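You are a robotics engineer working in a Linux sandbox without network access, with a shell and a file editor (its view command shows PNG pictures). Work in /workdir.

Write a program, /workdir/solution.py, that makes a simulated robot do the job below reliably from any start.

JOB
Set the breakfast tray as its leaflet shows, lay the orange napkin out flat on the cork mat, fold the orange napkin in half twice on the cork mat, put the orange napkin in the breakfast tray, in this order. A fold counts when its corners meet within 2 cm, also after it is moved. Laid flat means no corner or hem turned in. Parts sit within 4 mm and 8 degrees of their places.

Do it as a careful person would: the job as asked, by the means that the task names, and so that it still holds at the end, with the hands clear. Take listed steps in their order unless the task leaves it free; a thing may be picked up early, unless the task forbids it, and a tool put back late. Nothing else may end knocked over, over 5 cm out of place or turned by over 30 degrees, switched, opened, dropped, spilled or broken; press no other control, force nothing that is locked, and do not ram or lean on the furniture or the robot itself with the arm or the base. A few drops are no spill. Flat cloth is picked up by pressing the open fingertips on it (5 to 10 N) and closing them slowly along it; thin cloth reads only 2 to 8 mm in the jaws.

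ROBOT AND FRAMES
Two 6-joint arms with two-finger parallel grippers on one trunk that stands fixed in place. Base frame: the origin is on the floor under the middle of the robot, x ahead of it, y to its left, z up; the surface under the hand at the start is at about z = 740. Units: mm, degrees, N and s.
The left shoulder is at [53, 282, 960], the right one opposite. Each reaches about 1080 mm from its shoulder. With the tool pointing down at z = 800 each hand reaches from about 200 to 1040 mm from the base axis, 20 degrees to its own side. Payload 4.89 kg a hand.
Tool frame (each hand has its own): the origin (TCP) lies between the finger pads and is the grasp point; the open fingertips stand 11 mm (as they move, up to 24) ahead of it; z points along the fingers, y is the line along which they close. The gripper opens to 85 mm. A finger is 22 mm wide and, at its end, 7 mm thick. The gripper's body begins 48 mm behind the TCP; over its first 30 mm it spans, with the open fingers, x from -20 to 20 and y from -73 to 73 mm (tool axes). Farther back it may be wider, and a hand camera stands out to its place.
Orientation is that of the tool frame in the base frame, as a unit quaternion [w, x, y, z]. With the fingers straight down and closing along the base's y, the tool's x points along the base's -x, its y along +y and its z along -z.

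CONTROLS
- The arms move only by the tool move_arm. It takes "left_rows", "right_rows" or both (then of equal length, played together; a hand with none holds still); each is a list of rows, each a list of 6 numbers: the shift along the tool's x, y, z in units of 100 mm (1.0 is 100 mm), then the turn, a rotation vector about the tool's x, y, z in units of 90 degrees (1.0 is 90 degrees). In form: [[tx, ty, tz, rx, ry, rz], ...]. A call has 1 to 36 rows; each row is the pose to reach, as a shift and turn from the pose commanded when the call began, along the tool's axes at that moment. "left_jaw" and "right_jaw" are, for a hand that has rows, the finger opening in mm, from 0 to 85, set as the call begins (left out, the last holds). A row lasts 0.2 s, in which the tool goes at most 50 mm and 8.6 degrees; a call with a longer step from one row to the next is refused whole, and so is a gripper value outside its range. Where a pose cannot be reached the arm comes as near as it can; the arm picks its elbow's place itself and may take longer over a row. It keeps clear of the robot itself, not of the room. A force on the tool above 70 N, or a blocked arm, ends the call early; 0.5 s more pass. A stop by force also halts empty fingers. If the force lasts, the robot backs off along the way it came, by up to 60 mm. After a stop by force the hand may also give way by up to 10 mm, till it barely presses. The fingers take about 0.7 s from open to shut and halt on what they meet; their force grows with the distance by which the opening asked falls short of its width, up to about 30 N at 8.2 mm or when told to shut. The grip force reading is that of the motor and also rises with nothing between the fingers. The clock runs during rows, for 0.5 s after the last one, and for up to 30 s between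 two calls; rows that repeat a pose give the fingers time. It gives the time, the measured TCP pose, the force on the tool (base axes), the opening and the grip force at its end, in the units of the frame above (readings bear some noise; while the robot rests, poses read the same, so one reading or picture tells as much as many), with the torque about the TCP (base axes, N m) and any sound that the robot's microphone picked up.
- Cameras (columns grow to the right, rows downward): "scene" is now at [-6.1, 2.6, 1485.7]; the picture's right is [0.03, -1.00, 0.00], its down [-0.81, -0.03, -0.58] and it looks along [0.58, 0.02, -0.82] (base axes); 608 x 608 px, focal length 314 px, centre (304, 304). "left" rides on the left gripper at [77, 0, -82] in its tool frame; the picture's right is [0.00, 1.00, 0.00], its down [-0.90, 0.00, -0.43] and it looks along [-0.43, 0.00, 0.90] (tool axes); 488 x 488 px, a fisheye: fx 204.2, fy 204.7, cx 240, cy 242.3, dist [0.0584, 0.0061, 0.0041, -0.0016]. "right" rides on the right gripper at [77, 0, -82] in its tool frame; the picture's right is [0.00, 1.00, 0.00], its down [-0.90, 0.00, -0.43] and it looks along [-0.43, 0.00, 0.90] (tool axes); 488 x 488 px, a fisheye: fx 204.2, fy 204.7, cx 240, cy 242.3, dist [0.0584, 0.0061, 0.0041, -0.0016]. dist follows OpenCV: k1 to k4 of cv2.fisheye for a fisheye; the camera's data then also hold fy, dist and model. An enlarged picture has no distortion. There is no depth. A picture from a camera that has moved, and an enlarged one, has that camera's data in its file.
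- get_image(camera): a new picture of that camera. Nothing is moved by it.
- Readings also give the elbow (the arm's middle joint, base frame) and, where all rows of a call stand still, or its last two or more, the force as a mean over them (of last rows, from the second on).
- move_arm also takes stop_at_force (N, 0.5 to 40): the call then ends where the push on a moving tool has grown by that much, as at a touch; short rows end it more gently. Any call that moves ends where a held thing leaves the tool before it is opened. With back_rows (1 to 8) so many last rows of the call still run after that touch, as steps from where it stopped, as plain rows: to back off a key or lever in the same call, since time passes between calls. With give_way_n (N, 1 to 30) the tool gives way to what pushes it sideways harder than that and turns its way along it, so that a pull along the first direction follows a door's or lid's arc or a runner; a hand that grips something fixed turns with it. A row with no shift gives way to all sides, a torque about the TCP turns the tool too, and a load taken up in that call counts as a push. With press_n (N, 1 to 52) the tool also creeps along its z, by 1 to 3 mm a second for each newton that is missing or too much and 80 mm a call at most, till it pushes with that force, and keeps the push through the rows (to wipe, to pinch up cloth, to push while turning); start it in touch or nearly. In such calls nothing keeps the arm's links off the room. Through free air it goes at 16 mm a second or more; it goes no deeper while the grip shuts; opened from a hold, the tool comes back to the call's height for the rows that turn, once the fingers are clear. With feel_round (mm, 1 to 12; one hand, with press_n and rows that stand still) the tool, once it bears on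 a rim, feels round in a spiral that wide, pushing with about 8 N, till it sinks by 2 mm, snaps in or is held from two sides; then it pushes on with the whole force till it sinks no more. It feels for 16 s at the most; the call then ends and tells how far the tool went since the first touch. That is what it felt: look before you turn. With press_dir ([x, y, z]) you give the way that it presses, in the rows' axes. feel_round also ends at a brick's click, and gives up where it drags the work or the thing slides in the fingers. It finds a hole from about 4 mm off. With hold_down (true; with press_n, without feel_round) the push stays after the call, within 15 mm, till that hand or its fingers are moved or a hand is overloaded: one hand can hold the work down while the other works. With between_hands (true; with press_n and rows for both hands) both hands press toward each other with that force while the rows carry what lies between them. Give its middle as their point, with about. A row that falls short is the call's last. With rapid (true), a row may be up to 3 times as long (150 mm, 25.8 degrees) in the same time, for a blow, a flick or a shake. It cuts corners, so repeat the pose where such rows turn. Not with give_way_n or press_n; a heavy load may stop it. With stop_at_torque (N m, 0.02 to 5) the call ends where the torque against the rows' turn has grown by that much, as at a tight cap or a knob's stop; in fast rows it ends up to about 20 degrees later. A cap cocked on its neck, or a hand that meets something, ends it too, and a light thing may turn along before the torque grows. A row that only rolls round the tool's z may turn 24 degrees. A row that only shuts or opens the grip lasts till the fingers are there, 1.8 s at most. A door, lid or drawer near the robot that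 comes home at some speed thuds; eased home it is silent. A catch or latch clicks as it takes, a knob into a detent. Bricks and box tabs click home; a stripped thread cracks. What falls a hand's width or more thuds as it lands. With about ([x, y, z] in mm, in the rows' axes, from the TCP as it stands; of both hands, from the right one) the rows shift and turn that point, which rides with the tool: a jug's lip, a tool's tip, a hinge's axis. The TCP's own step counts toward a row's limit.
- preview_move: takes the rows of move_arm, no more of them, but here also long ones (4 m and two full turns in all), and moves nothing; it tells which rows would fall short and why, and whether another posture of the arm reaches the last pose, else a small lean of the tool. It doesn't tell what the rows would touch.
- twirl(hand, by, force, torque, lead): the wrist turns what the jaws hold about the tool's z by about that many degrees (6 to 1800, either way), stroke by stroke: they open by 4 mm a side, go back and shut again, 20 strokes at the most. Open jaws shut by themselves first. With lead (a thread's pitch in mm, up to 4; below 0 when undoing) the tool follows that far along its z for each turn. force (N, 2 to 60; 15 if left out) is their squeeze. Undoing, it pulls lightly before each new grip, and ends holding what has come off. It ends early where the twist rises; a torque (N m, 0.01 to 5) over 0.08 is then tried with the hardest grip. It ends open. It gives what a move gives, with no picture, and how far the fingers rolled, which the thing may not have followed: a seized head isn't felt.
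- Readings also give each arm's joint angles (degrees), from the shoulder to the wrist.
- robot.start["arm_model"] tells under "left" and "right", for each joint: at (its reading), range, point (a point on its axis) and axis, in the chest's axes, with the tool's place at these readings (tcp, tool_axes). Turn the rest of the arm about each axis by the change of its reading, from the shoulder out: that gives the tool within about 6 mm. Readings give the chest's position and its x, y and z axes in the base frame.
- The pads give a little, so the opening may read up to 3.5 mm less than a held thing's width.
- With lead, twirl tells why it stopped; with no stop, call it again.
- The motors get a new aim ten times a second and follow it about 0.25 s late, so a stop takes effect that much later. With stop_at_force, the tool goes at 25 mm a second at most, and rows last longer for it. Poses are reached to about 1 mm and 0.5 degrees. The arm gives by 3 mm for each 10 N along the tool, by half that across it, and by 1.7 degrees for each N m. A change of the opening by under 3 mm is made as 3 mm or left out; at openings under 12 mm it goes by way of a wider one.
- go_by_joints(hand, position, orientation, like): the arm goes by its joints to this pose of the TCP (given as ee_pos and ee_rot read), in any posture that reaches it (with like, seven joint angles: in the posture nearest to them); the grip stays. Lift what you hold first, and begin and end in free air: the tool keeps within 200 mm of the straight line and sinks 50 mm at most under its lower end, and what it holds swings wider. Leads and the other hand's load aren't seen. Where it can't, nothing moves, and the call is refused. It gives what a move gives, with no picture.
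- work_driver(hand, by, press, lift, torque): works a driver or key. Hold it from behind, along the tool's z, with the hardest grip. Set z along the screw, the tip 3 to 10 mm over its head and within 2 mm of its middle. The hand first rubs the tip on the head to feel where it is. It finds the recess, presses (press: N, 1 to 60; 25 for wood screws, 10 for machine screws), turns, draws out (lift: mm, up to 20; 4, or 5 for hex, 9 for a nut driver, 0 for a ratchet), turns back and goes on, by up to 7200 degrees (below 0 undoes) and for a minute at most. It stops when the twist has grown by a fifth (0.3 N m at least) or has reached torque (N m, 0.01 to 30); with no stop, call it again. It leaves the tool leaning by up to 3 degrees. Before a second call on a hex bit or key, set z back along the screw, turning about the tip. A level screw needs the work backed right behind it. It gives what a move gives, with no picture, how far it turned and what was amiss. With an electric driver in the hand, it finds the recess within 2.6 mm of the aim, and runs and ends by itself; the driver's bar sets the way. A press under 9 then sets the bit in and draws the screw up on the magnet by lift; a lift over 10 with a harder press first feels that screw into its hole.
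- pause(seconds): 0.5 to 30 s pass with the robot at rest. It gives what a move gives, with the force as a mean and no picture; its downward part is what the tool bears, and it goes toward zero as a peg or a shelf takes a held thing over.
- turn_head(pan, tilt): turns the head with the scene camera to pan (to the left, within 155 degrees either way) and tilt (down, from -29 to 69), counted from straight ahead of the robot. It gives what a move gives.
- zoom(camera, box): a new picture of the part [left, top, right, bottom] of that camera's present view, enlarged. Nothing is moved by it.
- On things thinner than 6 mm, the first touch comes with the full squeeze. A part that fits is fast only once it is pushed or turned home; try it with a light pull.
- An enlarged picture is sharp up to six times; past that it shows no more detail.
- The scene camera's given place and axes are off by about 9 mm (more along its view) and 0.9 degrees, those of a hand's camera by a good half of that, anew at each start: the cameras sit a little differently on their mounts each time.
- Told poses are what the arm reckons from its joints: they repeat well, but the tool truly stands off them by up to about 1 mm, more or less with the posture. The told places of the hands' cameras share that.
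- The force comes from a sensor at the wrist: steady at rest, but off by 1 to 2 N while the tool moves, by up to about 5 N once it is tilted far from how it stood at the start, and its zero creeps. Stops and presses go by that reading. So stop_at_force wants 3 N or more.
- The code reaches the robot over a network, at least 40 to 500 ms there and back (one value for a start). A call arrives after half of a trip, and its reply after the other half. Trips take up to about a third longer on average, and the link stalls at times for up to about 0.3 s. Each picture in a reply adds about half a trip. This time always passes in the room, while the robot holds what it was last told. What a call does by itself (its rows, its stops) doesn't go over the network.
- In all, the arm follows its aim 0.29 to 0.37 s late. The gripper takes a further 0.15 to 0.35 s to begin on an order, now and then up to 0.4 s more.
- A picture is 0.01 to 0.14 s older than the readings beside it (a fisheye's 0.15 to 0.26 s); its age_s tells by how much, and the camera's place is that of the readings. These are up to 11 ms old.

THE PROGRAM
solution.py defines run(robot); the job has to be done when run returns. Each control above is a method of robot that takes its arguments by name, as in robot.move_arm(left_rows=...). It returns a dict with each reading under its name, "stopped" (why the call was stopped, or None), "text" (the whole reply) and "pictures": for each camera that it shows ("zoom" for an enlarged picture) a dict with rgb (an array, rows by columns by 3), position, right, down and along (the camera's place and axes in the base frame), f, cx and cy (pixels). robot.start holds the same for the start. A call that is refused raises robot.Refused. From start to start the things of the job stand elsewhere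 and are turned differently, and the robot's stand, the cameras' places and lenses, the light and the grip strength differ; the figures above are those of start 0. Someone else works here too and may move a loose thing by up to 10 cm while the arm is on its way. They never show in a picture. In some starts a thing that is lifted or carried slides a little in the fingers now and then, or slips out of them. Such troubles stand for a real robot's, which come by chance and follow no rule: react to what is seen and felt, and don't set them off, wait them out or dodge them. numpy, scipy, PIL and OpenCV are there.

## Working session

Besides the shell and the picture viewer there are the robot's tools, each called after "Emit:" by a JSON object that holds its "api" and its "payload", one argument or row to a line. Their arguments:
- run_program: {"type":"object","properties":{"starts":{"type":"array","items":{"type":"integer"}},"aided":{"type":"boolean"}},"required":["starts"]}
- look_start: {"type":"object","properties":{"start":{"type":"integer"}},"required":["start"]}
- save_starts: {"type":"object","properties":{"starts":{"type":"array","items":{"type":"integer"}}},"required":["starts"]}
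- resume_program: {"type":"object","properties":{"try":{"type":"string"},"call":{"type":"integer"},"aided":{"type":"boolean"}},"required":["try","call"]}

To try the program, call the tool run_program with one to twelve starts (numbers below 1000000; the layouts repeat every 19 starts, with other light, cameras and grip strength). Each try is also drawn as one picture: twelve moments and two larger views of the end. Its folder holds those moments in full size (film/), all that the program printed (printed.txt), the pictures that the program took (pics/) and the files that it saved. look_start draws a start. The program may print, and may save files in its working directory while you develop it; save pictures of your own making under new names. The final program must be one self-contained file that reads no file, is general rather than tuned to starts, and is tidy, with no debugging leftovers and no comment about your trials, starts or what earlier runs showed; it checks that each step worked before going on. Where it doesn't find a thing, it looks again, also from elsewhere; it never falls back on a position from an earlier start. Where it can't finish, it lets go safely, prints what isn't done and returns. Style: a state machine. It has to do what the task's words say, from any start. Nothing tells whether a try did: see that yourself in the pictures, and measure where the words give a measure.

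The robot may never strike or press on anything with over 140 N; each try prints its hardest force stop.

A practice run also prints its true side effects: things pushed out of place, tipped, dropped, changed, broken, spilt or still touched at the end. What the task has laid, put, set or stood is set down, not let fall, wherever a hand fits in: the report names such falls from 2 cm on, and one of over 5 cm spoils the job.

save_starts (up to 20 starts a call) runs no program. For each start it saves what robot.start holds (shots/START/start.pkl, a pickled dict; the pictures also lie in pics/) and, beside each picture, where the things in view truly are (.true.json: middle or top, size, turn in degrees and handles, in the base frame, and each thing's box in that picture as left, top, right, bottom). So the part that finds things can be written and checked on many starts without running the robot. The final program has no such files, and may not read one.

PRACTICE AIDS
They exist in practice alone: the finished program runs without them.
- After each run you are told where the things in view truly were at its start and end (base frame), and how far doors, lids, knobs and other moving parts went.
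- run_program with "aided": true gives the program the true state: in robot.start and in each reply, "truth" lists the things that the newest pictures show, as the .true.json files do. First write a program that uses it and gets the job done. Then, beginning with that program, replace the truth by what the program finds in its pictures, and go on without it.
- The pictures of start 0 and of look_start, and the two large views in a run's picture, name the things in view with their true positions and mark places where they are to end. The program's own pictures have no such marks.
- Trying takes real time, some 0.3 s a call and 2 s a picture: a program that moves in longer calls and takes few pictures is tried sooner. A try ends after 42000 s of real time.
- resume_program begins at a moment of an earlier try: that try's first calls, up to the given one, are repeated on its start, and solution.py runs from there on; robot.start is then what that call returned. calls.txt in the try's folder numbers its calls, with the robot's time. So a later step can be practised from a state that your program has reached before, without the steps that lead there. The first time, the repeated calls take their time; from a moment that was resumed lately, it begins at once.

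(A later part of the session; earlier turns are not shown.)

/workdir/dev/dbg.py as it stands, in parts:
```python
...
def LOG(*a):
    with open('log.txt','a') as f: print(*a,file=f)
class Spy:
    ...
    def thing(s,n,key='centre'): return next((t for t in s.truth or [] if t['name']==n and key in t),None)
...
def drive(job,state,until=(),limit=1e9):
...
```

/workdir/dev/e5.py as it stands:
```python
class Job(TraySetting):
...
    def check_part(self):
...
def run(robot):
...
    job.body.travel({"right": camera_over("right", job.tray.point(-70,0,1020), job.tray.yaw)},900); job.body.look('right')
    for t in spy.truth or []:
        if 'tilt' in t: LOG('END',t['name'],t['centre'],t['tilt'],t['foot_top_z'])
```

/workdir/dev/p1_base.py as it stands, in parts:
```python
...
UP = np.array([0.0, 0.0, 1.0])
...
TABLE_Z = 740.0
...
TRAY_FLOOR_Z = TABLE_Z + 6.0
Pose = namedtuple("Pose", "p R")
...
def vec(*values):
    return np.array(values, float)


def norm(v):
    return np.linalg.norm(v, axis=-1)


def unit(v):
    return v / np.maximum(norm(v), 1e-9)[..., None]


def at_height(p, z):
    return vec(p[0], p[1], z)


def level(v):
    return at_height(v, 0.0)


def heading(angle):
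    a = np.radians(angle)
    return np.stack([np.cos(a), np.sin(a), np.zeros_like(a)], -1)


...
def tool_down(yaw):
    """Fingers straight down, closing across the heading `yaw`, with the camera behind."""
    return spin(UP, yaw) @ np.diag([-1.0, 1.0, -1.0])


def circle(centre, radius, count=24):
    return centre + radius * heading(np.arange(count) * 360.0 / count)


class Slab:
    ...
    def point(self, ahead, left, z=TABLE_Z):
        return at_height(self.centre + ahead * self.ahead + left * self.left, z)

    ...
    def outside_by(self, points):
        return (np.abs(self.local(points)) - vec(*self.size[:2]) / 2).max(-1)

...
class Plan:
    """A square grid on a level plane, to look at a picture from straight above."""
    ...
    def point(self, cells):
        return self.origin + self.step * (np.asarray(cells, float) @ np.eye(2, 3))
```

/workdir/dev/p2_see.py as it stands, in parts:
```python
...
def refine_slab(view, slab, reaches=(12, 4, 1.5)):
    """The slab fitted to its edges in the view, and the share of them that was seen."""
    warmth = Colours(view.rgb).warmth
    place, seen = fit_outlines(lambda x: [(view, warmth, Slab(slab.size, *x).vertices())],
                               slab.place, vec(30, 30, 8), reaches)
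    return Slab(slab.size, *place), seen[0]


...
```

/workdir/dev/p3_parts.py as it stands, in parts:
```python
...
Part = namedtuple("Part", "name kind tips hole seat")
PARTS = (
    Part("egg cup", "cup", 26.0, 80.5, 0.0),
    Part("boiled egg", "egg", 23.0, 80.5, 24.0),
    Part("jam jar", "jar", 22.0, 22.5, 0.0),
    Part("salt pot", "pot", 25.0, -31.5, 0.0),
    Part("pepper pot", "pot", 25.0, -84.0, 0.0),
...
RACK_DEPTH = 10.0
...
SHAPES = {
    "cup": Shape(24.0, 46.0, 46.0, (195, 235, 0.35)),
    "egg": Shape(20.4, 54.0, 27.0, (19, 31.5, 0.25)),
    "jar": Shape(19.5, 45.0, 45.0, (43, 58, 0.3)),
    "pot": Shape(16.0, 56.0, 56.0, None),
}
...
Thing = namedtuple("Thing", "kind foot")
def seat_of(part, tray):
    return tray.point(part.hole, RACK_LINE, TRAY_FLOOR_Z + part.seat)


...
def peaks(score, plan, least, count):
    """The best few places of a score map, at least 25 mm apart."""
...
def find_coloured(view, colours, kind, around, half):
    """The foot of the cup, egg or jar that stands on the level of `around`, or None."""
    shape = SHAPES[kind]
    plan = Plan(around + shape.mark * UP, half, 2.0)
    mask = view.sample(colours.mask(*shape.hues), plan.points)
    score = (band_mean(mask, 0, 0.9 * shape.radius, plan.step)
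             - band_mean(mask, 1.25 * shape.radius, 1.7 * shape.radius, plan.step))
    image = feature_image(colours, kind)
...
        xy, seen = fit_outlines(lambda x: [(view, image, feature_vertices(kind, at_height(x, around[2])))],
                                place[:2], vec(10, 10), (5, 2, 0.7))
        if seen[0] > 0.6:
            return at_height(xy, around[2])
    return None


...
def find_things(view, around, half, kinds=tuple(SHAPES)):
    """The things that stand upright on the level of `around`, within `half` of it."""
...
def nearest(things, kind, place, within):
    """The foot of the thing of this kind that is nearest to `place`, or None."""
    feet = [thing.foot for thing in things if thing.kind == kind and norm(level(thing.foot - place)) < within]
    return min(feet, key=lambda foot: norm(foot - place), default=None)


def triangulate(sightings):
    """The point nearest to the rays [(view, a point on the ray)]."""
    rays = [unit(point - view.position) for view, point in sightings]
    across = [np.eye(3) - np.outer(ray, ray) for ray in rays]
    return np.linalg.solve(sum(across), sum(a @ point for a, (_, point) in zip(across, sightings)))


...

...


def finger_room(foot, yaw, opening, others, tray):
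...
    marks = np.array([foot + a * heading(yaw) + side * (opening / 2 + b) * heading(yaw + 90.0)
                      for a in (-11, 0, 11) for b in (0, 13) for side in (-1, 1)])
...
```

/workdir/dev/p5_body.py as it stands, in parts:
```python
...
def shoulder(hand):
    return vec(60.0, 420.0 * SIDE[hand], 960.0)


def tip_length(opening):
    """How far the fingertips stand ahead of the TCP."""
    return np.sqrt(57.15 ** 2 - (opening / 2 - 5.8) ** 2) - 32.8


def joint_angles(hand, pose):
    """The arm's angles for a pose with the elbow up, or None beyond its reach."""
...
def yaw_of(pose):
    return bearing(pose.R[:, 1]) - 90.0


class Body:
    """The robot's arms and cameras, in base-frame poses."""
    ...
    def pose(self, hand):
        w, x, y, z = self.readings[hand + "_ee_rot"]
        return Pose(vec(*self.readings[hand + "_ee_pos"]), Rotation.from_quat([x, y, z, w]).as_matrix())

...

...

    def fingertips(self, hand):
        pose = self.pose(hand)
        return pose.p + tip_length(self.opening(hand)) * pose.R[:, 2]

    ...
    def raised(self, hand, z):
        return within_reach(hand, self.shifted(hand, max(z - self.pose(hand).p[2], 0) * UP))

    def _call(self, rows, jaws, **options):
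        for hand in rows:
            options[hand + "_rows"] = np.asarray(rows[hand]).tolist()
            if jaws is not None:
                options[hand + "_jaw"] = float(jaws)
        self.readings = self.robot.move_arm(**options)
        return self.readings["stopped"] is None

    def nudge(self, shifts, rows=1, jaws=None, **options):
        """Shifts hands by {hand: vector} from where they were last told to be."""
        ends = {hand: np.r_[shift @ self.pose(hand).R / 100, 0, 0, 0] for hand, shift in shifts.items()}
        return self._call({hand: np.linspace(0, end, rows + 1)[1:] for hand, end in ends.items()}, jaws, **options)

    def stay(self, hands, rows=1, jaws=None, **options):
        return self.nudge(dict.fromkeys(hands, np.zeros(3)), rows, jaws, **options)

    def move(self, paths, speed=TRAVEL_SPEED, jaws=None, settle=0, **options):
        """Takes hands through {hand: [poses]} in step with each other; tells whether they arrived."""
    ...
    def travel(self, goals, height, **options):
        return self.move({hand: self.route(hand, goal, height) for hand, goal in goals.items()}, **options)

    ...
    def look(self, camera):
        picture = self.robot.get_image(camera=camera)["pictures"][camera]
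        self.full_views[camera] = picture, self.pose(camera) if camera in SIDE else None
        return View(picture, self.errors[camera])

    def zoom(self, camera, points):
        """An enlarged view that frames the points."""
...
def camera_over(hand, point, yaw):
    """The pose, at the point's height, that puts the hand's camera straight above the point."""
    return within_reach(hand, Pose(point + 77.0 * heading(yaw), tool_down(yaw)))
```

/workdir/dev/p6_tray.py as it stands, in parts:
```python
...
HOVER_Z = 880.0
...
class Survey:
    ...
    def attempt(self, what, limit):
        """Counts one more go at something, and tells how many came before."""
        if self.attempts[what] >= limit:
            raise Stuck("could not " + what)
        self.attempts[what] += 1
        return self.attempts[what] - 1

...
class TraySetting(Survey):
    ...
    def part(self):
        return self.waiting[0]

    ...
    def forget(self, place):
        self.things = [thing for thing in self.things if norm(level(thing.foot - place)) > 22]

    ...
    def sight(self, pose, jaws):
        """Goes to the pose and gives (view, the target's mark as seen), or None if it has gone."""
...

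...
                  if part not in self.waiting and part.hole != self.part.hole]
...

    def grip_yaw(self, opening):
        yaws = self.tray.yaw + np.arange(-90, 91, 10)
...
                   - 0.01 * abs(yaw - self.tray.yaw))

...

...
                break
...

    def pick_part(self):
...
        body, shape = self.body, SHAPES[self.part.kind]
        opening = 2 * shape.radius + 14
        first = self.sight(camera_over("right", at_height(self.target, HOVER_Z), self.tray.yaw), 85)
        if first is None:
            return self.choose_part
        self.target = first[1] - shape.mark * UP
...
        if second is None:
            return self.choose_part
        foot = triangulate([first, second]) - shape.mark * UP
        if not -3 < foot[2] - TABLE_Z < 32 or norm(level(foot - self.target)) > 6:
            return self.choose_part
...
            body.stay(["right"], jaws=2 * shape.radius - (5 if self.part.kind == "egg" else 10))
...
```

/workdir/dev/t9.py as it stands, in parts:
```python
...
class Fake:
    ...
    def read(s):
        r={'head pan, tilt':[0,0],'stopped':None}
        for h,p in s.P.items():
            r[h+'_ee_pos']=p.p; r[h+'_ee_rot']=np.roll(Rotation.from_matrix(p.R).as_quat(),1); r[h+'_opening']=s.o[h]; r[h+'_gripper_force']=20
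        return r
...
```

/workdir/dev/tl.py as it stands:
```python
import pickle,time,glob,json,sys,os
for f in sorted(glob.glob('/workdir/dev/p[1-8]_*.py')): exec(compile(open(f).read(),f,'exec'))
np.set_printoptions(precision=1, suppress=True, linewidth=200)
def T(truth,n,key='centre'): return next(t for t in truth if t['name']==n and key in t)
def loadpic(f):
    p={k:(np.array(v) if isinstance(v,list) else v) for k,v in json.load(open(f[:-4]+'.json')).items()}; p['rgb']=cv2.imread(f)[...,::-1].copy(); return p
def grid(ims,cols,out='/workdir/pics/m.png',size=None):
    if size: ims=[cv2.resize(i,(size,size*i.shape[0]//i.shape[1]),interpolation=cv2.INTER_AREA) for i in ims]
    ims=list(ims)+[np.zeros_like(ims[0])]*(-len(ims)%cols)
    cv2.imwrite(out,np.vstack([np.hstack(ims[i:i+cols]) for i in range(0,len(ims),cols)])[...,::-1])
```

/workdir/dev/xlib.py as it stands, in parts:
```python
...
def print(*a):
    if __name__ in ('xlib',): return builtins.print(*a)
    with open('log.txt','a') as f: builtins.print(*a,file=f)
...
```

View /workdir/pics/m.png

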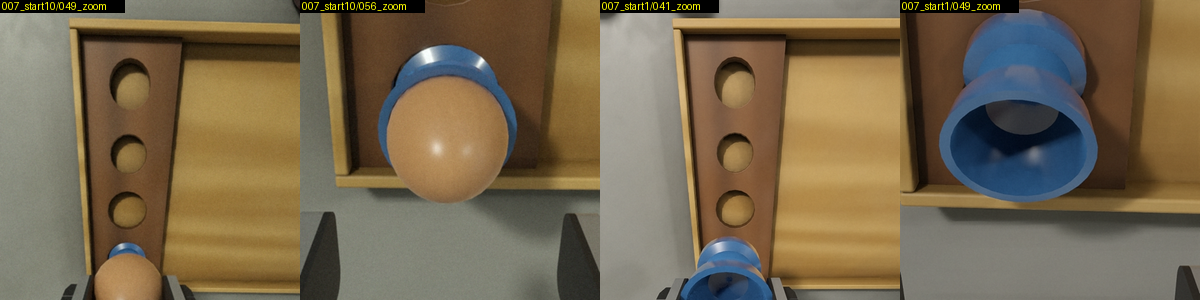

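```bash
cd /workdir && python3 - <<'P'
import re
p='dev/p3_parts.py'; s=open(p).read()
s=s.replace('Part("boiled egg", "egg", 22.0, 80.5, 22.0)','Part("boiled egg", "egg", 23.0, 80.5, 24.0)')
s=s.replace('''    for place in peaks(score, plan, 0.55, 3):
        xy, seen''','''    for place in (*peaks(score, plan, 0.55, 3), around):
        xy, seen''')
s=s.replace('''def finger_room(foot, yaw, opening, others, tray):
    """The least gap between the open fingers around `foot` and the other things."""
    marks = np.array([foot + a * heading(yaw) + side * (opening / 2 + b) * heading(yaw + 90.0)
                      for a in (-11, 0, 11) for b in (0, 13) for side in (-1, 1)])
    gaps = [norm((marks - other.foot)[:, :2]).min() - SHAPES[other.kind].radius for other in others]
    return min(gaps + [np.abs(tray.outside_by(marks) + 4).min() + 2])
''','''def room(points, things):
    """The least gap between the points and the things, seen from above."""
    return min((norm((points - thing.foot)[:, :2]).min() - SHAPES[thing.kind].radius for thing in things), default=99)


def finger_room(foot, yaw, opening, others, tray):
    """The least gap between the open fingers around `foot` and the other things or the tray's rim."""
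    marks = np.array([foot + a * heading(yaw) + side * (opening / 2 + b) * heading(yaw + 90.0)
                      for a in (-11, 0, 11) for b in (0, 13) for side in (-1, 1)])
    return min(room(marks, others), np.abs(tray.outside_by(marks) + 4).min() + 2)
''')
open(p,'w').write(s)

p='dev/p5_body.py'; s=open(p).read()
s=s.replace('''    def fingertips(self, hand):''','''    def load(self, hand):
        """The force on the tool, and the moment about the TCP in N mm."""
        return np.array([self.readings[hand + "_ft_force"], self.readings[hand + "_moment"]]) * [[1], [1000]]

    def fingertips(self, hand):''')
open(p,'w').write(s)

p='dev/p6_tray.py'; s=open(p).read()
s=s.replace("CARRY_Z = 812.0\n","")
a=s.index("    def grip_yaw(self")
s=s[:a]+'''    def others(self):
        """The things that the part in work has to keep clear of."""
        seated = [Thing(part.kind, seat_of(part, self.tray)) for part in PARTS
                  if part not in self.waiting and part.hole != self.part.hole]
        return seated + [thing for thing in self.things if norm(level(thing.foot - self.target)) > 22]

    def grip_yaw(self, opening):
        yaws = self.tray.yaw + np.arange(-90, 91, 10)
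        return max(yaws, key=lambda yaw: min(finger_room(self.target, yaw, opening, self.others(), self.tray), 12)
                   - 0.01 * abs(yaw - self.tray.yaw))

    def grip_pose(self, foot, yaw):
        return Pose(foot + (self.part.tips + tip_length(2 * SHAPES[self.part.kind].radius)) * UP, tool_down(yaw))

    def lower(self, pose, speed):
        """Feels its way down to the pose; tells how far above it the hand was stopped."""
        for _ in range(2):
            self.body.move({"right": [pose]}, speed, stop_at_force=5)
            short = self.body.pose("right").p[2] - pose.p[2]
            if short < 3:
                break
        return short

    def pick_part(self):
        self.attempt("pick up the " + self.part.name, 8)
        body, shape = self.body, SHAPES[self.part.kind]
        opening = 2 * shape.radius + 14
        first = self.sight(camera_over("right", at_height(self.target, HOVER_Z), self.tray.yaw), 85)
        if first is None:
            return self.choose_part
        self.target = first[1] - shape.mark * UP
        yaw = self.grip_yaw(opening)
        second = self.sight(Pose(at_height(self.target, HOVER_Z - 20), tool_down(yaw)), opening)
        if second is None:
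            return self.choose_part
        foot = triangulate([first, second]) - shape.mark * UP
        if not -3 < foot[2] - TABLE_Z < 32 or norm(level(foot - self.target)) > 6:
            return self.choose_part
        if (body.move({"right": [self.grip_pose(foot + 36 * UP, yaw)]})
                and self.lower(self.grip_pose(foot, yaw), 25) < 3):
            body.stay(["right"], jaws=2 * shape.radius - (5 if self.part.kind == "egg" else 10))
            self.width = body.opening("right")
            if abs(self.width - 2 * shape.radius) < 4.5:
                self.forget(foot)
                return self.carry_part
        return self.start_over

    def holding(self):
        return self.width is not None and self.body.opening("right") > self.width - 4

    def let_go(self):
        self.body.stay(["right"], jaws=2 * SHAPES[self.part.kind].radius + 12)
        self.width = None
        self.body.move({"right": [self.body.raised("right", HOVER_Z)]}, speed=120, settle=1)

    def start_over(self):
        """Stands a part that is still in the hand on the tray's free floor, and looks anew."""
        if self.holding():
            spot = self.grip_pose(self.tray.point(-40, 20, TRAY_FLOOR_Z), self.tray.yaw)
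            self.body.travel({"right": Pose(spot.p + 25 * UP, spot.R)}, spot.p[2] + 35)
            self.lower(spot, 12)
        self.let_go()
        return self.search_parts

    def carry_part(self):
        """Brings the part over its place, low above the tray's rim and round the other things."""
        body, seat, others = self.body, seat_of(self.part, self.tray), self.others()

        def gap(via):
            return room(np.r_[np.linspace(self.target, via, 40), np.linspace(via, seat, 40)], others)

        vias = Plan((self.target + seat) / 2, 180, 20).points.reshape(-1, 3)
        via = min(vias, key=lambda via: norm(via - self.target) + norm(via - seat) - 30 * min(gap(via), 14))
        z = max(TABLE_Z + (40 if gap(via) > 7 else 95), seat[2] + 30)
        yaw = yaw_of(body.pose("right"))
        way = [self.grip_pose(at_height(foot, z), turn)
               for foot, turn in ((self.target, yaw), (via, self.tray.yaw), (seat, self.tray.yaw))]
        done = body.move({"right": way[:1]}, 80) and self.holding() and body.move({"right": way[1:]}, 150, settle=2)
        return self.seat_part if done and self.holding() else self.start_over

    def track_tray(self):
        """Takes a fresh look at the tray's rack end; tells whether it was seen well."""
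        rack = np.array([self.tray.point(a, b, 764) for a in (-130, 130) for b in (-180, -40)])
        tray, seen = refine_slab(self.body.zoom("right", rack), self.tray)
        if seen > 0.2:
            self.tray = tray
        return seen > 0.2

    def rim_touch(self, home):
        """Steps down into the hole's mouth; gives the side on which the part's foot meets the rim, or None."""
        body = self.body
        body.move({"right": [Pose(home.p + (RACK_DEPTH + 4) * UP, home.R)]}, speed=40, settle=4)
        free = body.load("right")
        for _ in range(6):
            body.nudge({"right": -1.25 * UP})
            force, moment = body.load("right") - free
            if force[2] > 2:
                body.stay(["right"], 3)
                force, moment = body.load("right") - free
                return unit(np.cross(UP, moment + np.cross(46 * UP, force)))
        return None

    def seat_part(self):
        if not self.track_tray():
            return self.start_over
        place = seat_of(self.part, self.tray)
        for _ in range(7):
            home = self.grip_pose(place, self.tray.yaw)
            side = None if self.part.kind == "egg" else self.rim_touch(home)
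            if side is None:
                self.lower(home, 12)
                self.let_go()
                return self.check_part
            self.body.nudge({"right": 5 * UP})
            place = place - 1.3 * side
        return self.start_over

    def check_part(self):
        seat = seat_of(self.part, self.tray)
        view = self.body.zoom("right", circle(seat + 40 * UP, 45))
        if nearest(find_things(view, seat, 50, [self.part.kind]), self.part.kind, seat, 3.5) is None:
            return self.search_parts
        self.waiting.pop(0)
        return self.choose_part

'''
open(p,'w').write(s)
open('dev/e5.py','w').write('''class Job(TraySetting):
    def find_napkin(self): return None
    def check_part(self):
        t=self.tray; self.track_tray(); self.tray=t; LOG('    SEAT',seat_of(self.part,t)); return super().check_part()
def run(robot):
    spy=Spy(robot); job=Job(Body(spy)); drive(job,job.find_mat,limit=420)
    job.body.travel({"right": camera_over("right", job.tray.point(-70,0,1020), job.tray.yaw)},900); job.body.look('right')
    for t in spy.truth or []:
        if 'tilt' in t: LOG('END',t['name'],t['centre'],t['tilt'],t['foot_top_z'])
''')
P
./mk p1_base.py p2_see.py p3_parts.py p4_cloth.py p5_body.py p6_tray.py p7_napkin.py dbg.py e5.py
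```

```text
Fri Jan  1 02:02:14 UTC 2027
```

Emit:
{"api": "run_program", "payload": {
  "starts": [1,2,5,7,9,10,12,14],
  "aided": true
}}

```text
start 1: the program ran to its end; ended at 204 s after 133 calls; force stops 0; side effects: none; picture: runs/036_start1/film.png
truly, at the start (base frame, mm): egg cup middle [499.0, -271.0, 763.0], turned -81.0 degrees; boiled egg middle [517.0, -383.0, 771.0], turned -94.0 degrees; salt pot middle [513.0, -181.0, 768.0], turned -163.0 degrees; pepper pot middle [530.0, -61.0, 768.0], turned -5.0 degrees; little jam jar middle [514.0, -457.0, 762.0], turned 66.0 degrees; orange napkin middle [657.0, 454.0, 758.0], its own corners [[615.0, 467.0, 745.0], [640.0, 379.0, 741.0], [657.0, 536.0, 756.0], [644.0, 545.0, 741.0]], 20% lying open; cork mat top [663.0, 175.0, 743.0], turned -90.0 degrees; breakfast tray top [688.0, -170.0, 746.0], turned -90.0 degrees; breakfast tray middle [688.0, -210.0, 752.0], turned -90.0 degrees; breakfast tray leaflet middle [981.0, -174.0, 873.0], turned -92.0 degrees; egg ring middle [517.0, -383.0, 746.0], turned -94.0 degrees
truly, at the end (base frame, mm): egg cup middle [647.0, -188.0, 769.0], turned -75.0 degrees; boiled egg middle [517.0, -383.0, 771.0], turned -94.0 degrees; salt pot middle [513.0, -181.0, 768.0], turned -163.0 degrees; pepper pot middle [530.0, -61.0, 768.0], turned -5.0 degrees; little jam jar middle [514.0, -457.0, 762.0], turned 66.0 degrees; orange napkin middle [657.0, 454.0, 758.0], its own corners [[615.0, 467.0, 745.0], [640.0, 379.0, 741.0], [657.0, 536.0, 756.0], [644.0, 545.0, 741.0]], 20% lying open; cork mat top [663.0, 175.0, 743.0], turned -90.0 degrees; breakfast tray top [688.0, -169.0, 746.0], turned -90.0 degrees; breakfast tray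 middle [688.0, -209.0, 752.0], turned -90.0 degrees; breakfast tray leaflet middle [981.0, -174.0, 873.0], turned -92.0 degrees; egg ring middle [517.0, -383.0, 746.0], turned -94.0 degrees
 in search_parts
    tries = self.attempt("find the " + self.part.name, 5)
  File "solution.py", line 803, in attempt
    raise Stuck("could not " + what)
<run_path>.Stuck: could not find the egg cup

start 2: the program ran to its end; ended at 291 s after 185 calls; force stops 0; side effects: none; picture: runs/036_start2/film.png
truly, at the start (base frame, mm): egg cup middle [447.0, -326.0, 763.0], turned 118.0 degrees; boiled egg middle [447.0, -642.0, 767.0], turned 97.0 degrees; salt pot middle [469.0, -488.0, 768.0], turned 155.0 degrees; pepper pot middle [407.0, -242.0, 768.0], turned 135.0 degrees; little jam jar middle [456.0, -409.0, 762.0], turned 104.0 degrees; orange napkin middle [592.0, 258.0, 761.0], its own corners [[566.0, 282.0, 741.0], [604.0, 178.0, 743.0], [542.0, 284.0, 741.0], [581.0, 364.0, 741.0]], 19% lying open; cork mat top [613.0, -25.0, 743.0], turned -90.0 degrees; breakfast tray top [638.0, -370.0, 746.0], turned -90.0 degrees; egg ring middle [456.0, -552.0, 746.0], turned -90.0 degrees; breakfast tray middle [638.0, -410.0, 752.0], turned -90.0 degrees
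truly, at the end (base frame, mm): egg cup middle [719.0, -529.0, 769.0], turned 118.0 degrees; boiled egg middle [719.0, -529.0, 797.0], turned 97.0 degrees; salt pot middle [607.0, -528.0, 774.0], turned 155.0 degrees; pepper pot middle [554.0, -528.0, 774.0], turned 134.0 degrees; little jam jar middle [661.0, -529.0, 768.0], turned 103.0 degrees; orange napkin middle [592.0, 258.0, 761.0], its own corners [[566.0, 282.0, 741.0], [604.0, 178.0, 743.0], [542.0, 284.0, 741.0], [581.0, 364.0, 741.0]], 19% lying open; cork mat top [613.0, -25.0, 743.0], turned -90.0 degrees; breakfast tray top [638.0, -370.0, 746.0], turned -90.0 degrees; breakfast tray middle [638.0, -410.0, 752.0], turned -90.0 degrees; breakfast tray leaflet middle [922.0, -429.0, 873.0], turned -83.0 degrees; egg ring middle [456.0, -552.0, 746.0], turned -90.0 degrees

start 5: the program ran to its end; ended at 237 s after 167 calls; force stops 0; side effects: none; picture: runs/036_start5/film.png
truly, at the start (base frame, mm): egg cup middle [664.0, -596.0, 763.0], turned -92.0 degrees; boiled egg middle [548.0, -504.0, 771.0], turned -95.0 degrees; salt pot middle [573.0, -223.0, 768.0], turned 11.0 degrees; pepper pot middle [561.0, -445.0, 768.0], turned 94.0 degrees; little jam jar middle [560.0, -346.0, 762.0], turned -82.0 degrees; orange napkin middle [692.0, 333.0, 762.0], its own corners [[673.0, 370.0, 742.0], [653.0, 260.0, 742.0], [642.0, 349.0, 786.0], [725.0, 424.0, 741.0]], 18% lying open; cork mat top [713.0, 25.0, 743.0], turned -90.0 degrees; breakfast tray top [738.0, -320.0, 746.0], turned -90.0 degrees; egg ring middle [548.0, -504.0, 746.0], turned -95.0 degrees; breakfast tray middle [738.0, -360.0, 752.0], turned -90.0 degrees
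truly, at the end (base frame, mm): egg cup middle [818.0, -479.0, 769.0], turned -93.0 degrees; boiled egg middle [818.0, -479.0, 797.0], turned -125.0 degrees; salt pot middle [706.0, -478.0, 774.0], turned 11.0 degrees; pepper pot middle [653.0, -478.0, 774.0], turned 94.0 degrees; little jam jar middle [761.0, -479.0, 768.0], turned -80.0 degrees; orange napkin middle [692.0, 333.0, 762.0], its own corners [[673.0, 370.0, 742.0], [653.0, 260.0, 742.0], [642.0, 349.0, 786.0], [725.0, 424.0, 741.0]], 18% lying open; cork mat top [713.0, 25.0, 743.0], turned -90.0 degrees; breakfast tray top [737.0, -320.0, 746.0], turned -90.0 degrees; breakfast tray middle [737.0, -360.0, 752.0], turned -90.0 degrees; breakfast tray leaflet middle [1000.0, -387.0, 873.0], turned -82.0 degrees; egg ring middle [547.0, -504.0, 746.0], turned -95.0 degrees

start 7: the program ran to its end; ended at 265 s after 174 calls; force stops 0; side effects: none; picture: runs/036_start7/film.png
truly, at the start (base frame, mm): egg cup middle [556.0, -425.0, 763.0], turned -90.0 degrees; boiled egg middle [548.0, -316.0, 767.0], turned 102.0 degrees; salt pot middle [523.0, -228.0, 768.0], turned -170.0 degrees; pepper pot middle [577.0, -231.0, 768.0], turned 34.0 degrees; little jam jar middle [612.0, -629.0, 762.0], turned -178.0 degrees; orange napkin middle [715.0, 349.0, 760.0], its own corners [[705.0, 367.0, 741.0], [676.0, 255.0, 743.0], [681.0, 328.0, 787.0], [772.0, 451.0, 741.0]], 22% lying open; cork mat top [713.0, 25.0, 743.0], turned -90.0 degrees; breakfast tray top [738.0, -320.0, 746.0], turned -90.0 degrees; egg ring middle [556.0, -502.0, 746.0], turned -90.0 degrees; breakfast tray middle [738.0, -360.0, 752.0], turned -90.0 degrees
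truly, at the end (base frame, mm): egg cup middle [818.0, -478.0, 769.0], turned -140.0 degrees; boiled egg middle [817.0, -478.0, 797.0], turned 103.0 degrees; salt pot middle [706.0, -479.0, 774.0], turned -169.0 degrees; pepper pot middle [653.0, -477.0, 774.0], turned 35.0 degrees; little jam jar middle [760.0, -478.0, 768.0], turned -178.0 degrees; orange napkin middle [715.0, 349.0, 760.0], its own corners [[705.0, 367.0, 741.0], [676.0, 255.0, 743.0], [681.0, 328.0, 787.0], [772.0, 451.0, 741.0]], 22% lying open; cork mat top [713.0, 25.0, 743.0], turned -90.0 degrees; breakfast tray top [737.0, -320.0, 746.0], turned -90.0 degrees; breakfast tray middle [737.0, -360.0, 752.0], turned -90.0 degrees; breakfast tray leaflet middle [1017.0, -345.0, 873.0], turned -93.0 degrees; egg ring middle [556.0, -502.0, 746.0], turned -90.0 degrees

start 9: the program ran to its end; ended at 352 s after 238 calls; force stops 0; side effects: none; picture: runs/036_start9/film.png
truly, at the start (base frame, mm): egg cup middle [645.0, -373.0, 763.0], turned -8.0 degrees; boiled egg middle [673.0, -515.0, 767.0], turned -106.0 degrees; salt pot middle [653.0, -188.0, 768.0], turned 72.0 degrees; pepper pot middle [759.0, -527.0, 768.0], turned 44.0 degrees; little jam jar middle [667.0, -300.0, 762.0], turned 73.0 degrees; orange napkin middle [785.0, 366.0, 763.0], its own corners [[781.0, 395.0, 741.0], [769.0, 280.0, 742.0], [754.0, 336.0, 786.0], [818.0, 465.0, 741.0]], 19% lying open; cork mat top [813.0, 75.0, 743.0], turned -90.0 degrees; breakfast tray top [838.0, -270.0, 746.0], turned -90.0 degrees; egg ring middle [656.0, -452.0, 746.0], turned -90.0 degrees; breakfast tray middle [838.0, -310.0, 752.0], turned -90.0 degrees
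truly, at the end (base frame, mm): egg cup middle [917.0, -429.0, 769.0], turned -10.0 degrees; boiled egg middle [917.0, -429.0, 797.0], turned -106.0 degrees; salt pot middle [807.0, -428.0, 774.0], turned 71.0 degrees; pepper pot middle [797.0, -289.0, 774.0], turned 44.0 degrees; little jam jar middle [859.0, -428.0, 768.0], turned 74.0 degrees; orange napkin middle [785.0, 366.0, 763.0], its own corners [[781.0, 395.0, 741.0], [769.0, 280.0, 742.0], [754.0, 336.0, 786.0], [818.0, 465.0, 741.0]], 19% lying open; cork mat top [813.0, 75.0, 743.0], turned -90.0 degrees; breakfast tray top [837.0, -270.0, 746.0], turned -90.0 degrees; breakfast tray middle [837.0, -310.0, 752.0], turned -90.0 degrees; breakfast tray leaflet middle [1113.0, -256.0, 873.0], turned -94.0 degrees; egg ring middle [656.0, -452.0, 746.0], turned -90.0 degrees
 search_parts
    tries = self.attempt("find the " + self.part.name, 5)
  File "solution.py", line 803, in attempt
    raise Stuck("could not " + what)
<run_path>.Stuck: could not find the pepper pot

start 10: the program ran to its end; ended at 130 s after 110 calls; force stops 0; side effects: none; picture: runs/036_start10/film.png
truly, at the start (base frame, mm): egg cup middle [304.0, -320.0, 763.0], turned -86.0 degrees; boiled egg middle [357.0, -513.0, 767.0], turned -100.0 degrees; salt pot middle [276.0, -90.0, 768.0], turned -67.0 degrees; pepper pot middle [273.0, -212.0, 768.0], turned 132.0 degrees; little jam jar middle [332.0, -235.0, 762.0], turned -95.0 degrees; orange napkin middle [419.0, 458.0, 762.0], its own corners [[398.0, 476.0, 741.0], [432.0, 374.0, 743.0], [368.0, 499.0, 754.0], [419.0, 560.0, 741.0]], 17% lying open; cork mat top [463.0, 125.0, 743.0], turned -90.0 degrees; breakfast tray top [488.0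, -220.0, 746.0], turned -90.0 degrees; breakfast tray middle [488.0, -260.0, 752.0], turned -90.0 degrees; breakfast tray leaflet middle [796.0, -89.0, 873.0], turned -82.0 degrees; egg ring middle [306.0, -402.0, 746.0], turned -90.0 degrees
truly, at the end (base frame, mm): egg cup middle [304.0, -320.0, 763.0], turned -86.0 degrees; boiled egg middle [357.0, -513.0, 767.0], turned -100.0 degrees; salt pot middle [276.0, -90.0, 768.0], turned -67.0 degrees; pepper pot middle [273.0, -212.0, 768.0], turned 132.0 degrees; little jam jar middle [332.0, -235.0, 762.0], turned -95.0 degrees; orange napkin middle [419.0, 458.0, 762.0], its own corners [[398.0, 476.0, 741.0], [432.0, 374.0, 743.0], [368.0, 499.0, 754.0], [419.0, 560.0, 741.0]], 17% lying open; cork mat top [463.0, 125.0, 743.0], turned -90.0 degrees; breakfast tray top [488.0, -220.0, 746.0], turned -90.0 degrees; breakfast tray middle [488.0, -260.0, 752.0], turned -90.0 degrees; egg ring middle [306.0, -402.0, 746.0], turned -90.0 degrees; breakfast tray leaflet middle [796.0, -89.0, 873.0], turned -82.0 degrees
 in search_parts
    tries = self.attempt("find the " + self.part.name, 5)
  File "solution.py", line 803, in attempt
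    raise Stuck("could not " + what)
<run_path>.Stuck: could not find the egg cup

start 12: the program ran to its end; ended at 261 s after 200 calls; force stops 0; side effects: none; picture: runs/036_start12/film.png
truly, at the start (base frame, mm): egg cup middle [635.0, -317.0, 763.0], turned -136.0 degrees; boiled egg middle [649.0, -492.0, 767.0], turned 72.0 degrees; salt pot middle [673.0, -117.0, 768.0], turned -19.0 degrees; pepper pot middle [612.0, -147.0, 768.0], turned 69.0 degrees; little jam jar middle [676.0, -193.0, 762.0], turned -30.0 degrees; orange napkin middle [791.0, 414.0, 759.0], its own corners [[752.0, 440.0, 741.0], [764.0, 333.0, 743.0], [877.0, 357.0, 750.0], [798.0, 519.0, 741.0]], 27% lying open; cork mat top [813.0, 125.0, 743.0], turned -90.0 degrees; breakfast tray top [838.0, -220.0, 746.0], turned -90.0 degrees; egg ring middle [656.0, -402.0, 746.0], turned -90.0 degrees; breakfast tray middle [838.0, -260.0, 752.0], turned -90.0 degrees
truly, at the end (base frame, mm): egg cup middle [917.0, -380.0, 769.0], turned -135.0 degrees; boiled egg middle [917.0, -380.0, 797.0], turned 72.0 degrees; salt pot middle [805.0, -378.0, 774.0], turned -16.0 degrees; pepper pot middle [797.0, -239.0, 774.0], turned 75.0 degrees; little jam jar middle [859.0, -378.0, 768.0], turned -33.0 degrees; orange napkin middle [791.0, 414.0, 759.0], its own corners [[752.0, 440.0, 741.0], [764.0, 333.0, 743.0], [877.0, 357.0, 750.0], [798.0, 519.0, 741.0]], 27% lying open; cork mat top [813.0, 125.0, 743.0], turned -90.0 degrees; breakfast tray top [837.0, -220.0, 746.0], turned -90.0 degrees; breakfast tray middle [837.0, -260.0, 752.0], turned -90.0 degrees; breakfast tray leaflet middle [1118.0, -199.0, 873.0], turned -98.0 degrees; egg ring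 middle [656.0, -402.0, 746.0], turned -90.0 degrees
 search_parts
    tries = self.attempt("find the " + self.part.name, 5)
  File "solution.py", line 803, in attempt
    raise Stuck("could not " + what)
<run_path>.Stuck: could not find the pepper pot

start 14: the program ran to its end; ended at 162 s after 125 calls; force stops 0; side effects: none; picture: runs/036_start14/film.png
truly, at the start (base frame, mm): egg cup middle [248.0, -669.0, 763.0], turned -108.0 degrees; boiled egg middle [295.0, -572.0, 767.0], turned 139.0 degrees; salt pot middle [380.0, -494.0, 768.0], turned -135.0 degrees; pepper pot middle [352.0, -542.0, 768.0], turned -121.0 degrees; little jam jar middle [320.0, -634.0, 762.0], turned -144.0 degrees; orange napkin middle [854.0, -250.0, 763.0], its own corners [[865.0, -211.0, 741.0], [785.0, -297.0, 743.0], [850.0, -216.0, 767.0], [958.0, -195.0, 741.0]], 20% lying open; cork mat top [663.0, -486.0, 743.0], turned -135.0 degrees; breakfast tray top [437.0, -748.0, 746.0], turned -135.0 degrees; egg ring middle [180.0, -748.0, 746.0], turned -135.0 degrees; breakfast tray middle [409.0, -776.0, 752.0], turned -135.0 degrees; lemon square middle [18.0, -1167.0, 762.0], turned -137.0 degrees; brownie middle [-52.0, -1096.0, 762.0], turned -132.0 degrees; breakfast tray leaflet middle [596.0, -1009.0, 873.0], turned -132.0 degrees
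truly, at the end (base frame, mm): egg cup middle [381.0, -918.0, 769.0], turned -113.0 degrees; boiled egg middle [381.0, -918.0, 797.0], turned 119.0 degrees; salt pot middle [380.0, -494.0, 768.0], turned -135.0 degrees; pepper pot middle [352.0, -542.0, 768.0], turned -121.0 degrees; little jam jar middle [340.0, -877.0, 768.0], turned -146.0 degrees; orange napkin middle [854.0, -250.0, 763.0], its own corners [[865.0, -211.0, 741.0], [785.0, -297.0, 743.0], [850.0, -216.0, 767.0], [958.0, -195.0, 741.0]], 20% lying open; cork mat top [663.0, -486.0, 743.0], turned -135.0 degrees; breakfast tray top [437.0, -748.0, 746.0], turned -135.0 degrees; breakfast tray middle [408.0, -776.0, 752.0], turned -135.0 degrees; breakfast tray leaflet middle [596.0, -1009.0, 873.0], turned -132.0 degrees; egg ring middle [180.0, -748.0, 746.0], turned -135.0 degrees
in search_parts
    tries = self.attempt("find the " + self.part.name, 5)
  File "solution.py", line 803, in attempt
    raise Stuck("could not " + what)
<run_path>.Stuck: could not find the salt pot
```

```bash
cd /workdir && python3 sm.py 036 | sed 's/choose //g; s/([.0-9]*)//g'
```

```text
036_start1   [133 203.5s r400  searchs pick carry seat start_over!S searchs pick searchs pick searchs pick searchs pick searchsraise Stuck("could not " + what)<run_path>.Stuck: could not find the egg cup
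036_start2   [185 290.0s r606  searchs pick carry seat!S check searchs searchs pick carry seat check pick carry seat check searchs tell_salt pick carry seat check pick carry seat check find
036_start5   [167 236.7s r503  searchs pick carry seat check pick carry seat check searchs pick carry seat!S check searchs tell_salt pick carry seat check pick carry seat check find
036_start7   [174 264.6s r540  searchs pick!S!S start_over searchs pick carry seat!S check pick carry seat check searchs pick carry seat check tell_salt searchs tell_salt searchs tell_salt pick carry seat!S check pick carry seat check find
036_start9   [238 351.7s r721  searchs pick start_over searchs pick carry seat check pick carry seat check searchs pick carry seat!S check tell_salt pick carry seat check pick carry seat start_over searchs searchs pick carry seat start_over searchs searchs searchs pick carry seat start_over searchsraise Stuck("could not " + what)<run_path>.Stuck: could not find the pepper pot
036_start10   [110 129.8s r271  searchs pick!R!R start_over searchs pick!R!R start_over searchs pick!R!R start_over searchs pick!R!R start_over searchs pick!R!R start_over searchsraise Stuck("could not " + what)<run_path>.Stuck: could not find the egg cup
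036_start12   [200 260.9s r565  searchs pick carry seat check pick carry seat check searchs pick carry seat check tell_salt pick carry seat!S check pick carry seat start_over searchs searchs pick carry seat start_over searchs searchs searchs pick carry seat start_over searchsraise Stuck("could not " + what)<run_path>.Stuck: could not find the pepper pot
036_start14   [125 161.8s r341  searchs pick carry seat!S!S check pick carry seat check searchs pick carry seat!S!S check tell_salt searchs tell_salt searchs searchs tell_salt searchs tell_salt searchs searchsraise Stuck("could not " + what)<run_path>.Stuck: could not find the salt pot
```

```bash
cd /workdir; sed -n '/STATE seat_part/,/STATE choose/p' runs/036_start1/log.txt | sed 's/move_arm//; s/_rows//g; s/, /,/g; s/ [0-9.]*s r[0-9]*\]/]/; s/  */ /g' | cut -c1-150 | head -24; echo; ./lg 036_start1 | sed -n '/start_over/,$p' | grep -A6 "STATE pick_part" | head -9; echo; ./lg 036_start10 | grep -A12 -m1 "STATE pick_part"; echo; for s in 2 5 7 9 12 14; do echo -n "$s: "; grep -E "calibrate |refine_slab" runs/036_start$s/log.txt | sed 's/.*}, \[[^]]*\], //; s/.*refine_slab//; s/np.float64//; s/[][() ]//g' | tr '\n' ' '; echo; done
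```

```text
STATE seat_part
 [33] zoom camera=right PIC18
 -> refine_slab ([687.8,-209.78,-0.04],np.float64(0.44))
 [34] r=7 | r [768.6,-328.9,807.9] o46.0 g39.3 F[0.0,-0.4,-0.5] M[0.05,0.0,0.01]
 [35] r=1 | r [768.6,-328.9,806.8] o46.0 g39.5 F[0.0,-0.3,-0.7] M[0.04,0.0,0.01]
 [36] r=1 | r [768.5,-328.9,805.3] o46.0 g39.6 F[0.0,-0.3,-0.4] M[0.05,-0.01,0.01]
 [37] r=1 | r [768.7,-328.9,804.2] o46.0 g39.1 F[0.4,-0.2,-0.4] M[0.04,0.05,0.0]
 [38] r=1 | r [768.6,-328.9,803.0] o46.0 g39.0 F[0.3,-0.3,-0.2] M[0.05,0.05,0.01]
 [39] r=1 | r [768.7,-329.3,801.9] o46.0 g39.5 F[0.1,-0.2,0.1] M[-0.02,0.0,0.0]
 [40] r=1 | r [768.7,-329.6,801.5] o46.0 g39.4 F[0.2,-1.4,1.9] M[0.01,0.05,0.0]
 [41] r=3 | r [768.6,-329.3,800.7] o46.0 g39.2 F[0.0,-1.3,0.0] M[-0.07,0.01,0.01]
 [42] r=1 | r [768.4,-328.2,805.1] o46.0 g39.6 F[0.3,0.0,-1.0] M[0.01,0.05,-0.01]
 [43] r=5 | r [768.3,-328.5,807.5] o46.0 g39.3 F[0.3,0.3,-0.8] M[-0.04,0.05,0.0]
 [44] r=1 | r [768.5,-328.2,806.3] o46.0 g39.4 F[0.3,0.2,-0.3] M[-0.04,0.05,0.0]
 [45] r=1 | r [768.5,-328.2,805.1] o46.0 g39.5 F[0.0,-0.1,-0.4] M[0.01,0.01,0.0]
 [46] r=1 | r [768.5,-328.2,803.7] o46.0 g39.2 F[0.5,0.0,-0.1] M[0.0,0.08,0.0]
 [47] r=1 | r [768.7,-328.3,802.8] o46.0 g39.1 F[0.0,0.2,0.6] M[-0.03,0.02,0.0]
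 [48] r=1 | r [768.8,-328.4,802.8] o46.0 g39.2 F[-0.1,-0.3,2.9] M[0.05,0.06,0.01]
 [49] r=3 | r [768.8,-328.4,802.8] o46.0 g39.1 F[-0.1,-0.1,3.0] M[0.03,0.03,0.0]
 [50] r=1 | r [768.4,-328.4,806.2] o46.0 g39.5 F[0.2,-0.2,-0.3] M[0.03,0.02,0.0]
 [51] r=5 | r [767.9,-328.2,807.8] o46.0 g39.6 F[0.1,-0.2,-0.7] M[0.03,0.03,0.01]
 [52] r=1 | r [768.1,-328.3,806.6] o46.0 g39.4 F[0.2,0.0,-0.8] M[0.02,0.05,0.0]
 [53] r=1 | r [768.0,-328.1,805.0] o46.0 g39.3 F[0.4,0.0,-0.6] M[0.01,0.06,0.01]
 [54] r=1 | r [768.0,-328.0,804.1] o46.0 g38.9 F[0.5,-0.1,-0.7] M[0.01,0.06,0.01]

STATE pick_part
 [103 163.1s] r=10 r_jaw=85.0 | r [727,-185,879] o85.1 g0.1 
 -> find_things []
STATE choose_part
STATE search_parts
 [105 166.7s] r=8 r_jaw=85.0 | r [646,-59,980] o85.1 g0.0 
 -> find_things [('pot',[530,-60,740])]
--
STATE pick_part

STATE pick_part
 [30 38.3s] r=10 r_jaw=85.0 | r [380,-319,879] o85.3 g0.0 
 -> find_things [('cup',[303,-319,740]),('jar',[331,-235,740])]
 [32 41.3s] r=6 r_jaw=62.0 | r [303,-319,859] o61.9 g0.1 
 -> find_things [('cup',[303,-319,740])]
 -> triangulate [ 303.3 -319.7 787]
 [34 42.9s] r=1 | r [303,-319,825] o62.4 g0.1 
 [35 45.0s] stop_at_force=5 r=8 | r [302,-319,800] o61.9 g0.2 
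 TEXT right hand out of reach,approached as far as the arm can: row 7 (row 7: the arm would meet the robot's body; short by 7.0 mm and 0.0 degrees)
 [36 45.8s] stop_at_force=5 r=3 | r [302,-319,799] o61.9 g0.0 
 TEXT right hand out of reach,approached as far as the arm can: row 1 (row 1: the arm would meet the robot's body; short by 3.0 mm and 0.0 degrees)
STATE start_over
 [37 47.3s] r=1 r_jaw=60.0 | r [303,-319,799] o59.3 g0.2 

2: 636.96,-409.87,-0.07,1.0 636.84,-409.3,-0.12,0.33 637.68,-409.31,-0.12,0.7 637.65,-409.32,-0.11,0.59 637.83,-408.8,-0.02,0.55 637.87,-409.04,-0.05,0.37 637.69,-408.92,-0.03,0.48 637.42,-408.76,-0.04,0.29 637.65,-409.13,-0.04,0.44 637.07,-409.09,-0.02,0.27 636.61,-409.03,-0.12,0.35 
5: 737.13,-361.6,-0.21,1.0 736.98,-360.25,-0.22,0.37 738.16,-360.31,-0.28,0.73 738.04,-360.21,-0.3,0.59 737.97,-360.62,-0.3,0.7 737.99,-360.13,-0.21,0.36 737.37,-360.23,-0.3,0.52 737.3,-359.88,-0.31,0.31 737.25,-360.5,-0.32,0.41 736.45,-360.29,-0.27,0.27 735.91,-360.41,-0.36,0.39 
7: 737.86,-360.18,0.05,1.0 737.97,-359.69,0.03,0.58 737.94,-359.35,0.07,0.51 737.73,-359.75,0.02,0.45 737.72,-359.56,0.07,0.55 737.5,-359.48,0.05,0.36 737.05,-359.3,-0.06,0.47 736.78,-359.2,-0.09,0.26 736.65,-359.36,-0.08,0.42 736.26,-358.29,0.45,0.23 737.08,-359.06,-0.09,0.33 
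9: 837.44,-310.16,-0.04,1.0 836.66,-309.24,-0.03,0.34 837.75,-309.4,-0.03,0.82 837.98,-309.16,-0.05,0.61 838.0,-309.2,-0.04,0.75 837.7,-309.2,-0.02,0.36 836.63,-309.06,-0.17,0.51 836.46,-309.05,-0.21,0.26 836.4,-309.21,-0.24,0.36 831.64,-303.47,3.21,0.13 831.67,-303.61,3.16,0.15 832.2,-303.0,3.24,0.13 
12: 837.69,-260.2,0.03,1.0 837.53,-259.44,-0.02,0.58 837.13,-259.37,-0.03,0.54 836.82,-259.85,-0.08,0.45 837.14,-259.56,-0.04,0.54 837.28,-259.34,-0.05,0.4 836.96,-259.46,-0.09,0.46 836.54,-259.03,-0.1,0.26 836.29,-259.31,-0.16,0.35 832.24,-252.96,3.49,0.13 831.51,-253.52,3.29,0.14 831.85,-252.81,3.55,0.13 
14: 407.54,-777.58,-45.05,1.0 406.86,-777.11,-45.14,0.35 407.37,-777.48,-45.05,0.56 407.33,-777.68,-45.07,0.64 407.55,-777.39,-45.04,0.49 407.5,-777.35,-45.08,0.37 407.19,-776.92,-45.18,0.48 
```

```bash
cd /workdir && ./lg 036_start5 | grep -E "find_things \[\(" | cut -c18-150 | head -14; echo; ./lg 036_start14 | sed -n '/STATE tell_salt/,/STATE search/p' | head -9; ./lg 036_start7 | sed -n '/STATE tell_salt/,/STATE [sp]/p' | grep -v "^ \[" | head -16; grep -h paleness runs/036_*/log.txt | cut -c16-22 | tr '\n' ' '; echo; grep -h -B1 "TEXT stopped" runs/036_*/log.txt | grep "^  \[" | sed 's/.*| r//' | cut -c1-70; ./lg 036_start9 | grep -B7 -m1 "STATE start_over"; grep -n "preview" dev/*.py dev/*.txt | head -3
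cat > dev/t10.py <<'P'
exec(open('/workdir/dev/tl.py').read())
for h,p in (('right',(303,-319,799)),('left',(250,268,772)),('right',(248,-669,788)),('left',(300,258,765)),('right',(273,-212,788)),('right',(276,-90,788)),('right',(332,-235,788))):
    print(h,p,joint_angles(h,Pose(vec(*p),tool_down(0))),norm(level(vec(*p)-shoulder(h))).round())
P
python3 dev/t10.py
```

```text
('jar',[559,-346,740]),('pot',[572,-223,740])]
('egg',[544,-506,740]),('jar',[559,-346,740])]
('cup',[662,-597,740]),('egg',[544,-506,740])]
('cup',[662,-597,740])]
('pot',[572,-223,740])]
('cup',[663,-596,740])]
('cup',[664,-596,740])]
('cup',[818,-479,746])]
('egg',[546,-504,740]),('pot',[560,-444,740])]
('egg',[548,-503,740]),('jar',[543,-506,740])]
('egg',[818,-479,770])]
('jar',[559,-346,740]),('pot',[572,-222,740])]
('jar',[559,-346,740])]
('pot',[572,-222,740])]

STATE tell_salt
 [90 125.4s] r=9 r_jaw=85.0 | r [379,-726,879] o85.1 g0.0 
 -> find_things []
STATE search_parts
STATE tell_salt
 [94 131.3s] r=9 r_jaw=85.0 | r [379,-726,880] o85.1 g0.1 
 -> find_things []
STATE search_parts
STATE tell_salt
STATE tell_salt
 -> find_things [('pot',[521,-226,740])]
 -> paleness 0.9470345377922058
 -> find_things []
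STATE search_parts
STATE tell_salt
 -> find_things [('pot',[521,-226,740])]
 -> paleness 0.9593342542648315
 -> find_things []
STATE search_parts
STATE tell_salt
 -> find_things [('pot',[521,-226,740])]
 -> paleness 0.9547614455223083
 -> find_things [('pot',[575,-229,740])]
 -> paleness 0.3659852147102356
STATE pick_part
 0.3806  0.9054  0.3412  0.7315  0.8474  0.3783  0.9470  0.9593  0.9547  0.3659  0.8698  0.3522 
 [647.8, -189.8, 795.0] o46.0 g39.5 F[-0.3, -0.1, 0.7]
 [805.3, -378.2, 797.0] o32.0 g31.5 F[1.2, -0.3, 2.0] M[-0.01, -0.03, 
 [380.7, -917.5, 800.3] o47.2 g34.9 F[-0.3, -0.7, 0.6] M[-0.02, -0.06,
 [380.6, -917.5, 800.3] o47.2 g34.8 F[0.3, -0.6, 0.6] M[-0.02, -0.05, 
 [339.4, -878.0, 797.2] o38.3 g30.0 F[0.4, -0.6, -0.6] M[-0.01, -0.07,
 [339.5, -878.2, 796.8] o38.3 g30.8 F[0.0, 0.3, -1.3] M[-0.04, 0.0, -0
 [719.3, -528.6, 795.7] o47.5 g18.4 F[0.1, 0.3, 0.1] M[-0.03, 0.01, 0.
 [760.3, -479.0, 796.6] o38.4 g27.1 F[-0.2, 0.1, -1.4] M[-0.02, -0.01,
 [556.2, -424.9, 804.2] o62.4 g0.5 F[-0.4, -0.3, 1.3]
 [556.3, -424.7, 804.0] o62.4 g0.1 F[-0.6, -0.5, 2.1]
 [820.3, -478.4, 795.8] o46.8 g25.1 F[0.2, -0.2, 0.3] M[0.02, -0.01, 0
 [706.0, -478.8, 796.3] o31.9 g23.4 F[0.6, 0.6, 0.9] M[-0.06, 0.08, 0.
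 [860.4, -428.0, 797.2] o38.8 g25.6 F[0.2, 0.2, -1.3] M[-0.03, 0.03, -
 -> find_things [('cup',[644,-372,740]),('jar',[666,-299,740])]
 [26 45.5s] r=6 r_jaw=62.0 | r [643,-372,859] o61.9 g0.2 
 -> find_things [('cup',[644,-371,740])]
 -> triangulate [ 644. -371.9 786]
 [28 47.5s] r=1 | r [644,-371,824] o62.3 g0.0 
 [29 50.0s] stop_at_force=5 r=8 | r [644,-371,788] o61.9 g0.1 
 [30 51.7s] r=1 r_jaw=38.0 | r [644,-371,788] o38.4 g0.1 
STATE start_over
right (303, -319, 799) [ -8.   -9.8 159.3 149.5  90.   -8. ] 263.0
left (250, 268, 772) [  5.2  -3.5 164.3 160.8  90.    5.2] 243.0
right (248, -669, 788) [-78.4   2.  152.8 154.8  90.  -78.4] 312.0
left (300, 258, 765) [  6.5   6.  157.4 163.4  90.    6.5] 290.0
right (273, -212, 788) [ 17.6  -0.1 155.  154.9  90.   17.6] 298.0
right (276, -90, 788) [ 36.9  11.8 140.2 152.   90.   36.9] 394.0
right (332, -235, 788) [ 10.2   4.3 150.2 154.5  90.   10.2] 329.0
```

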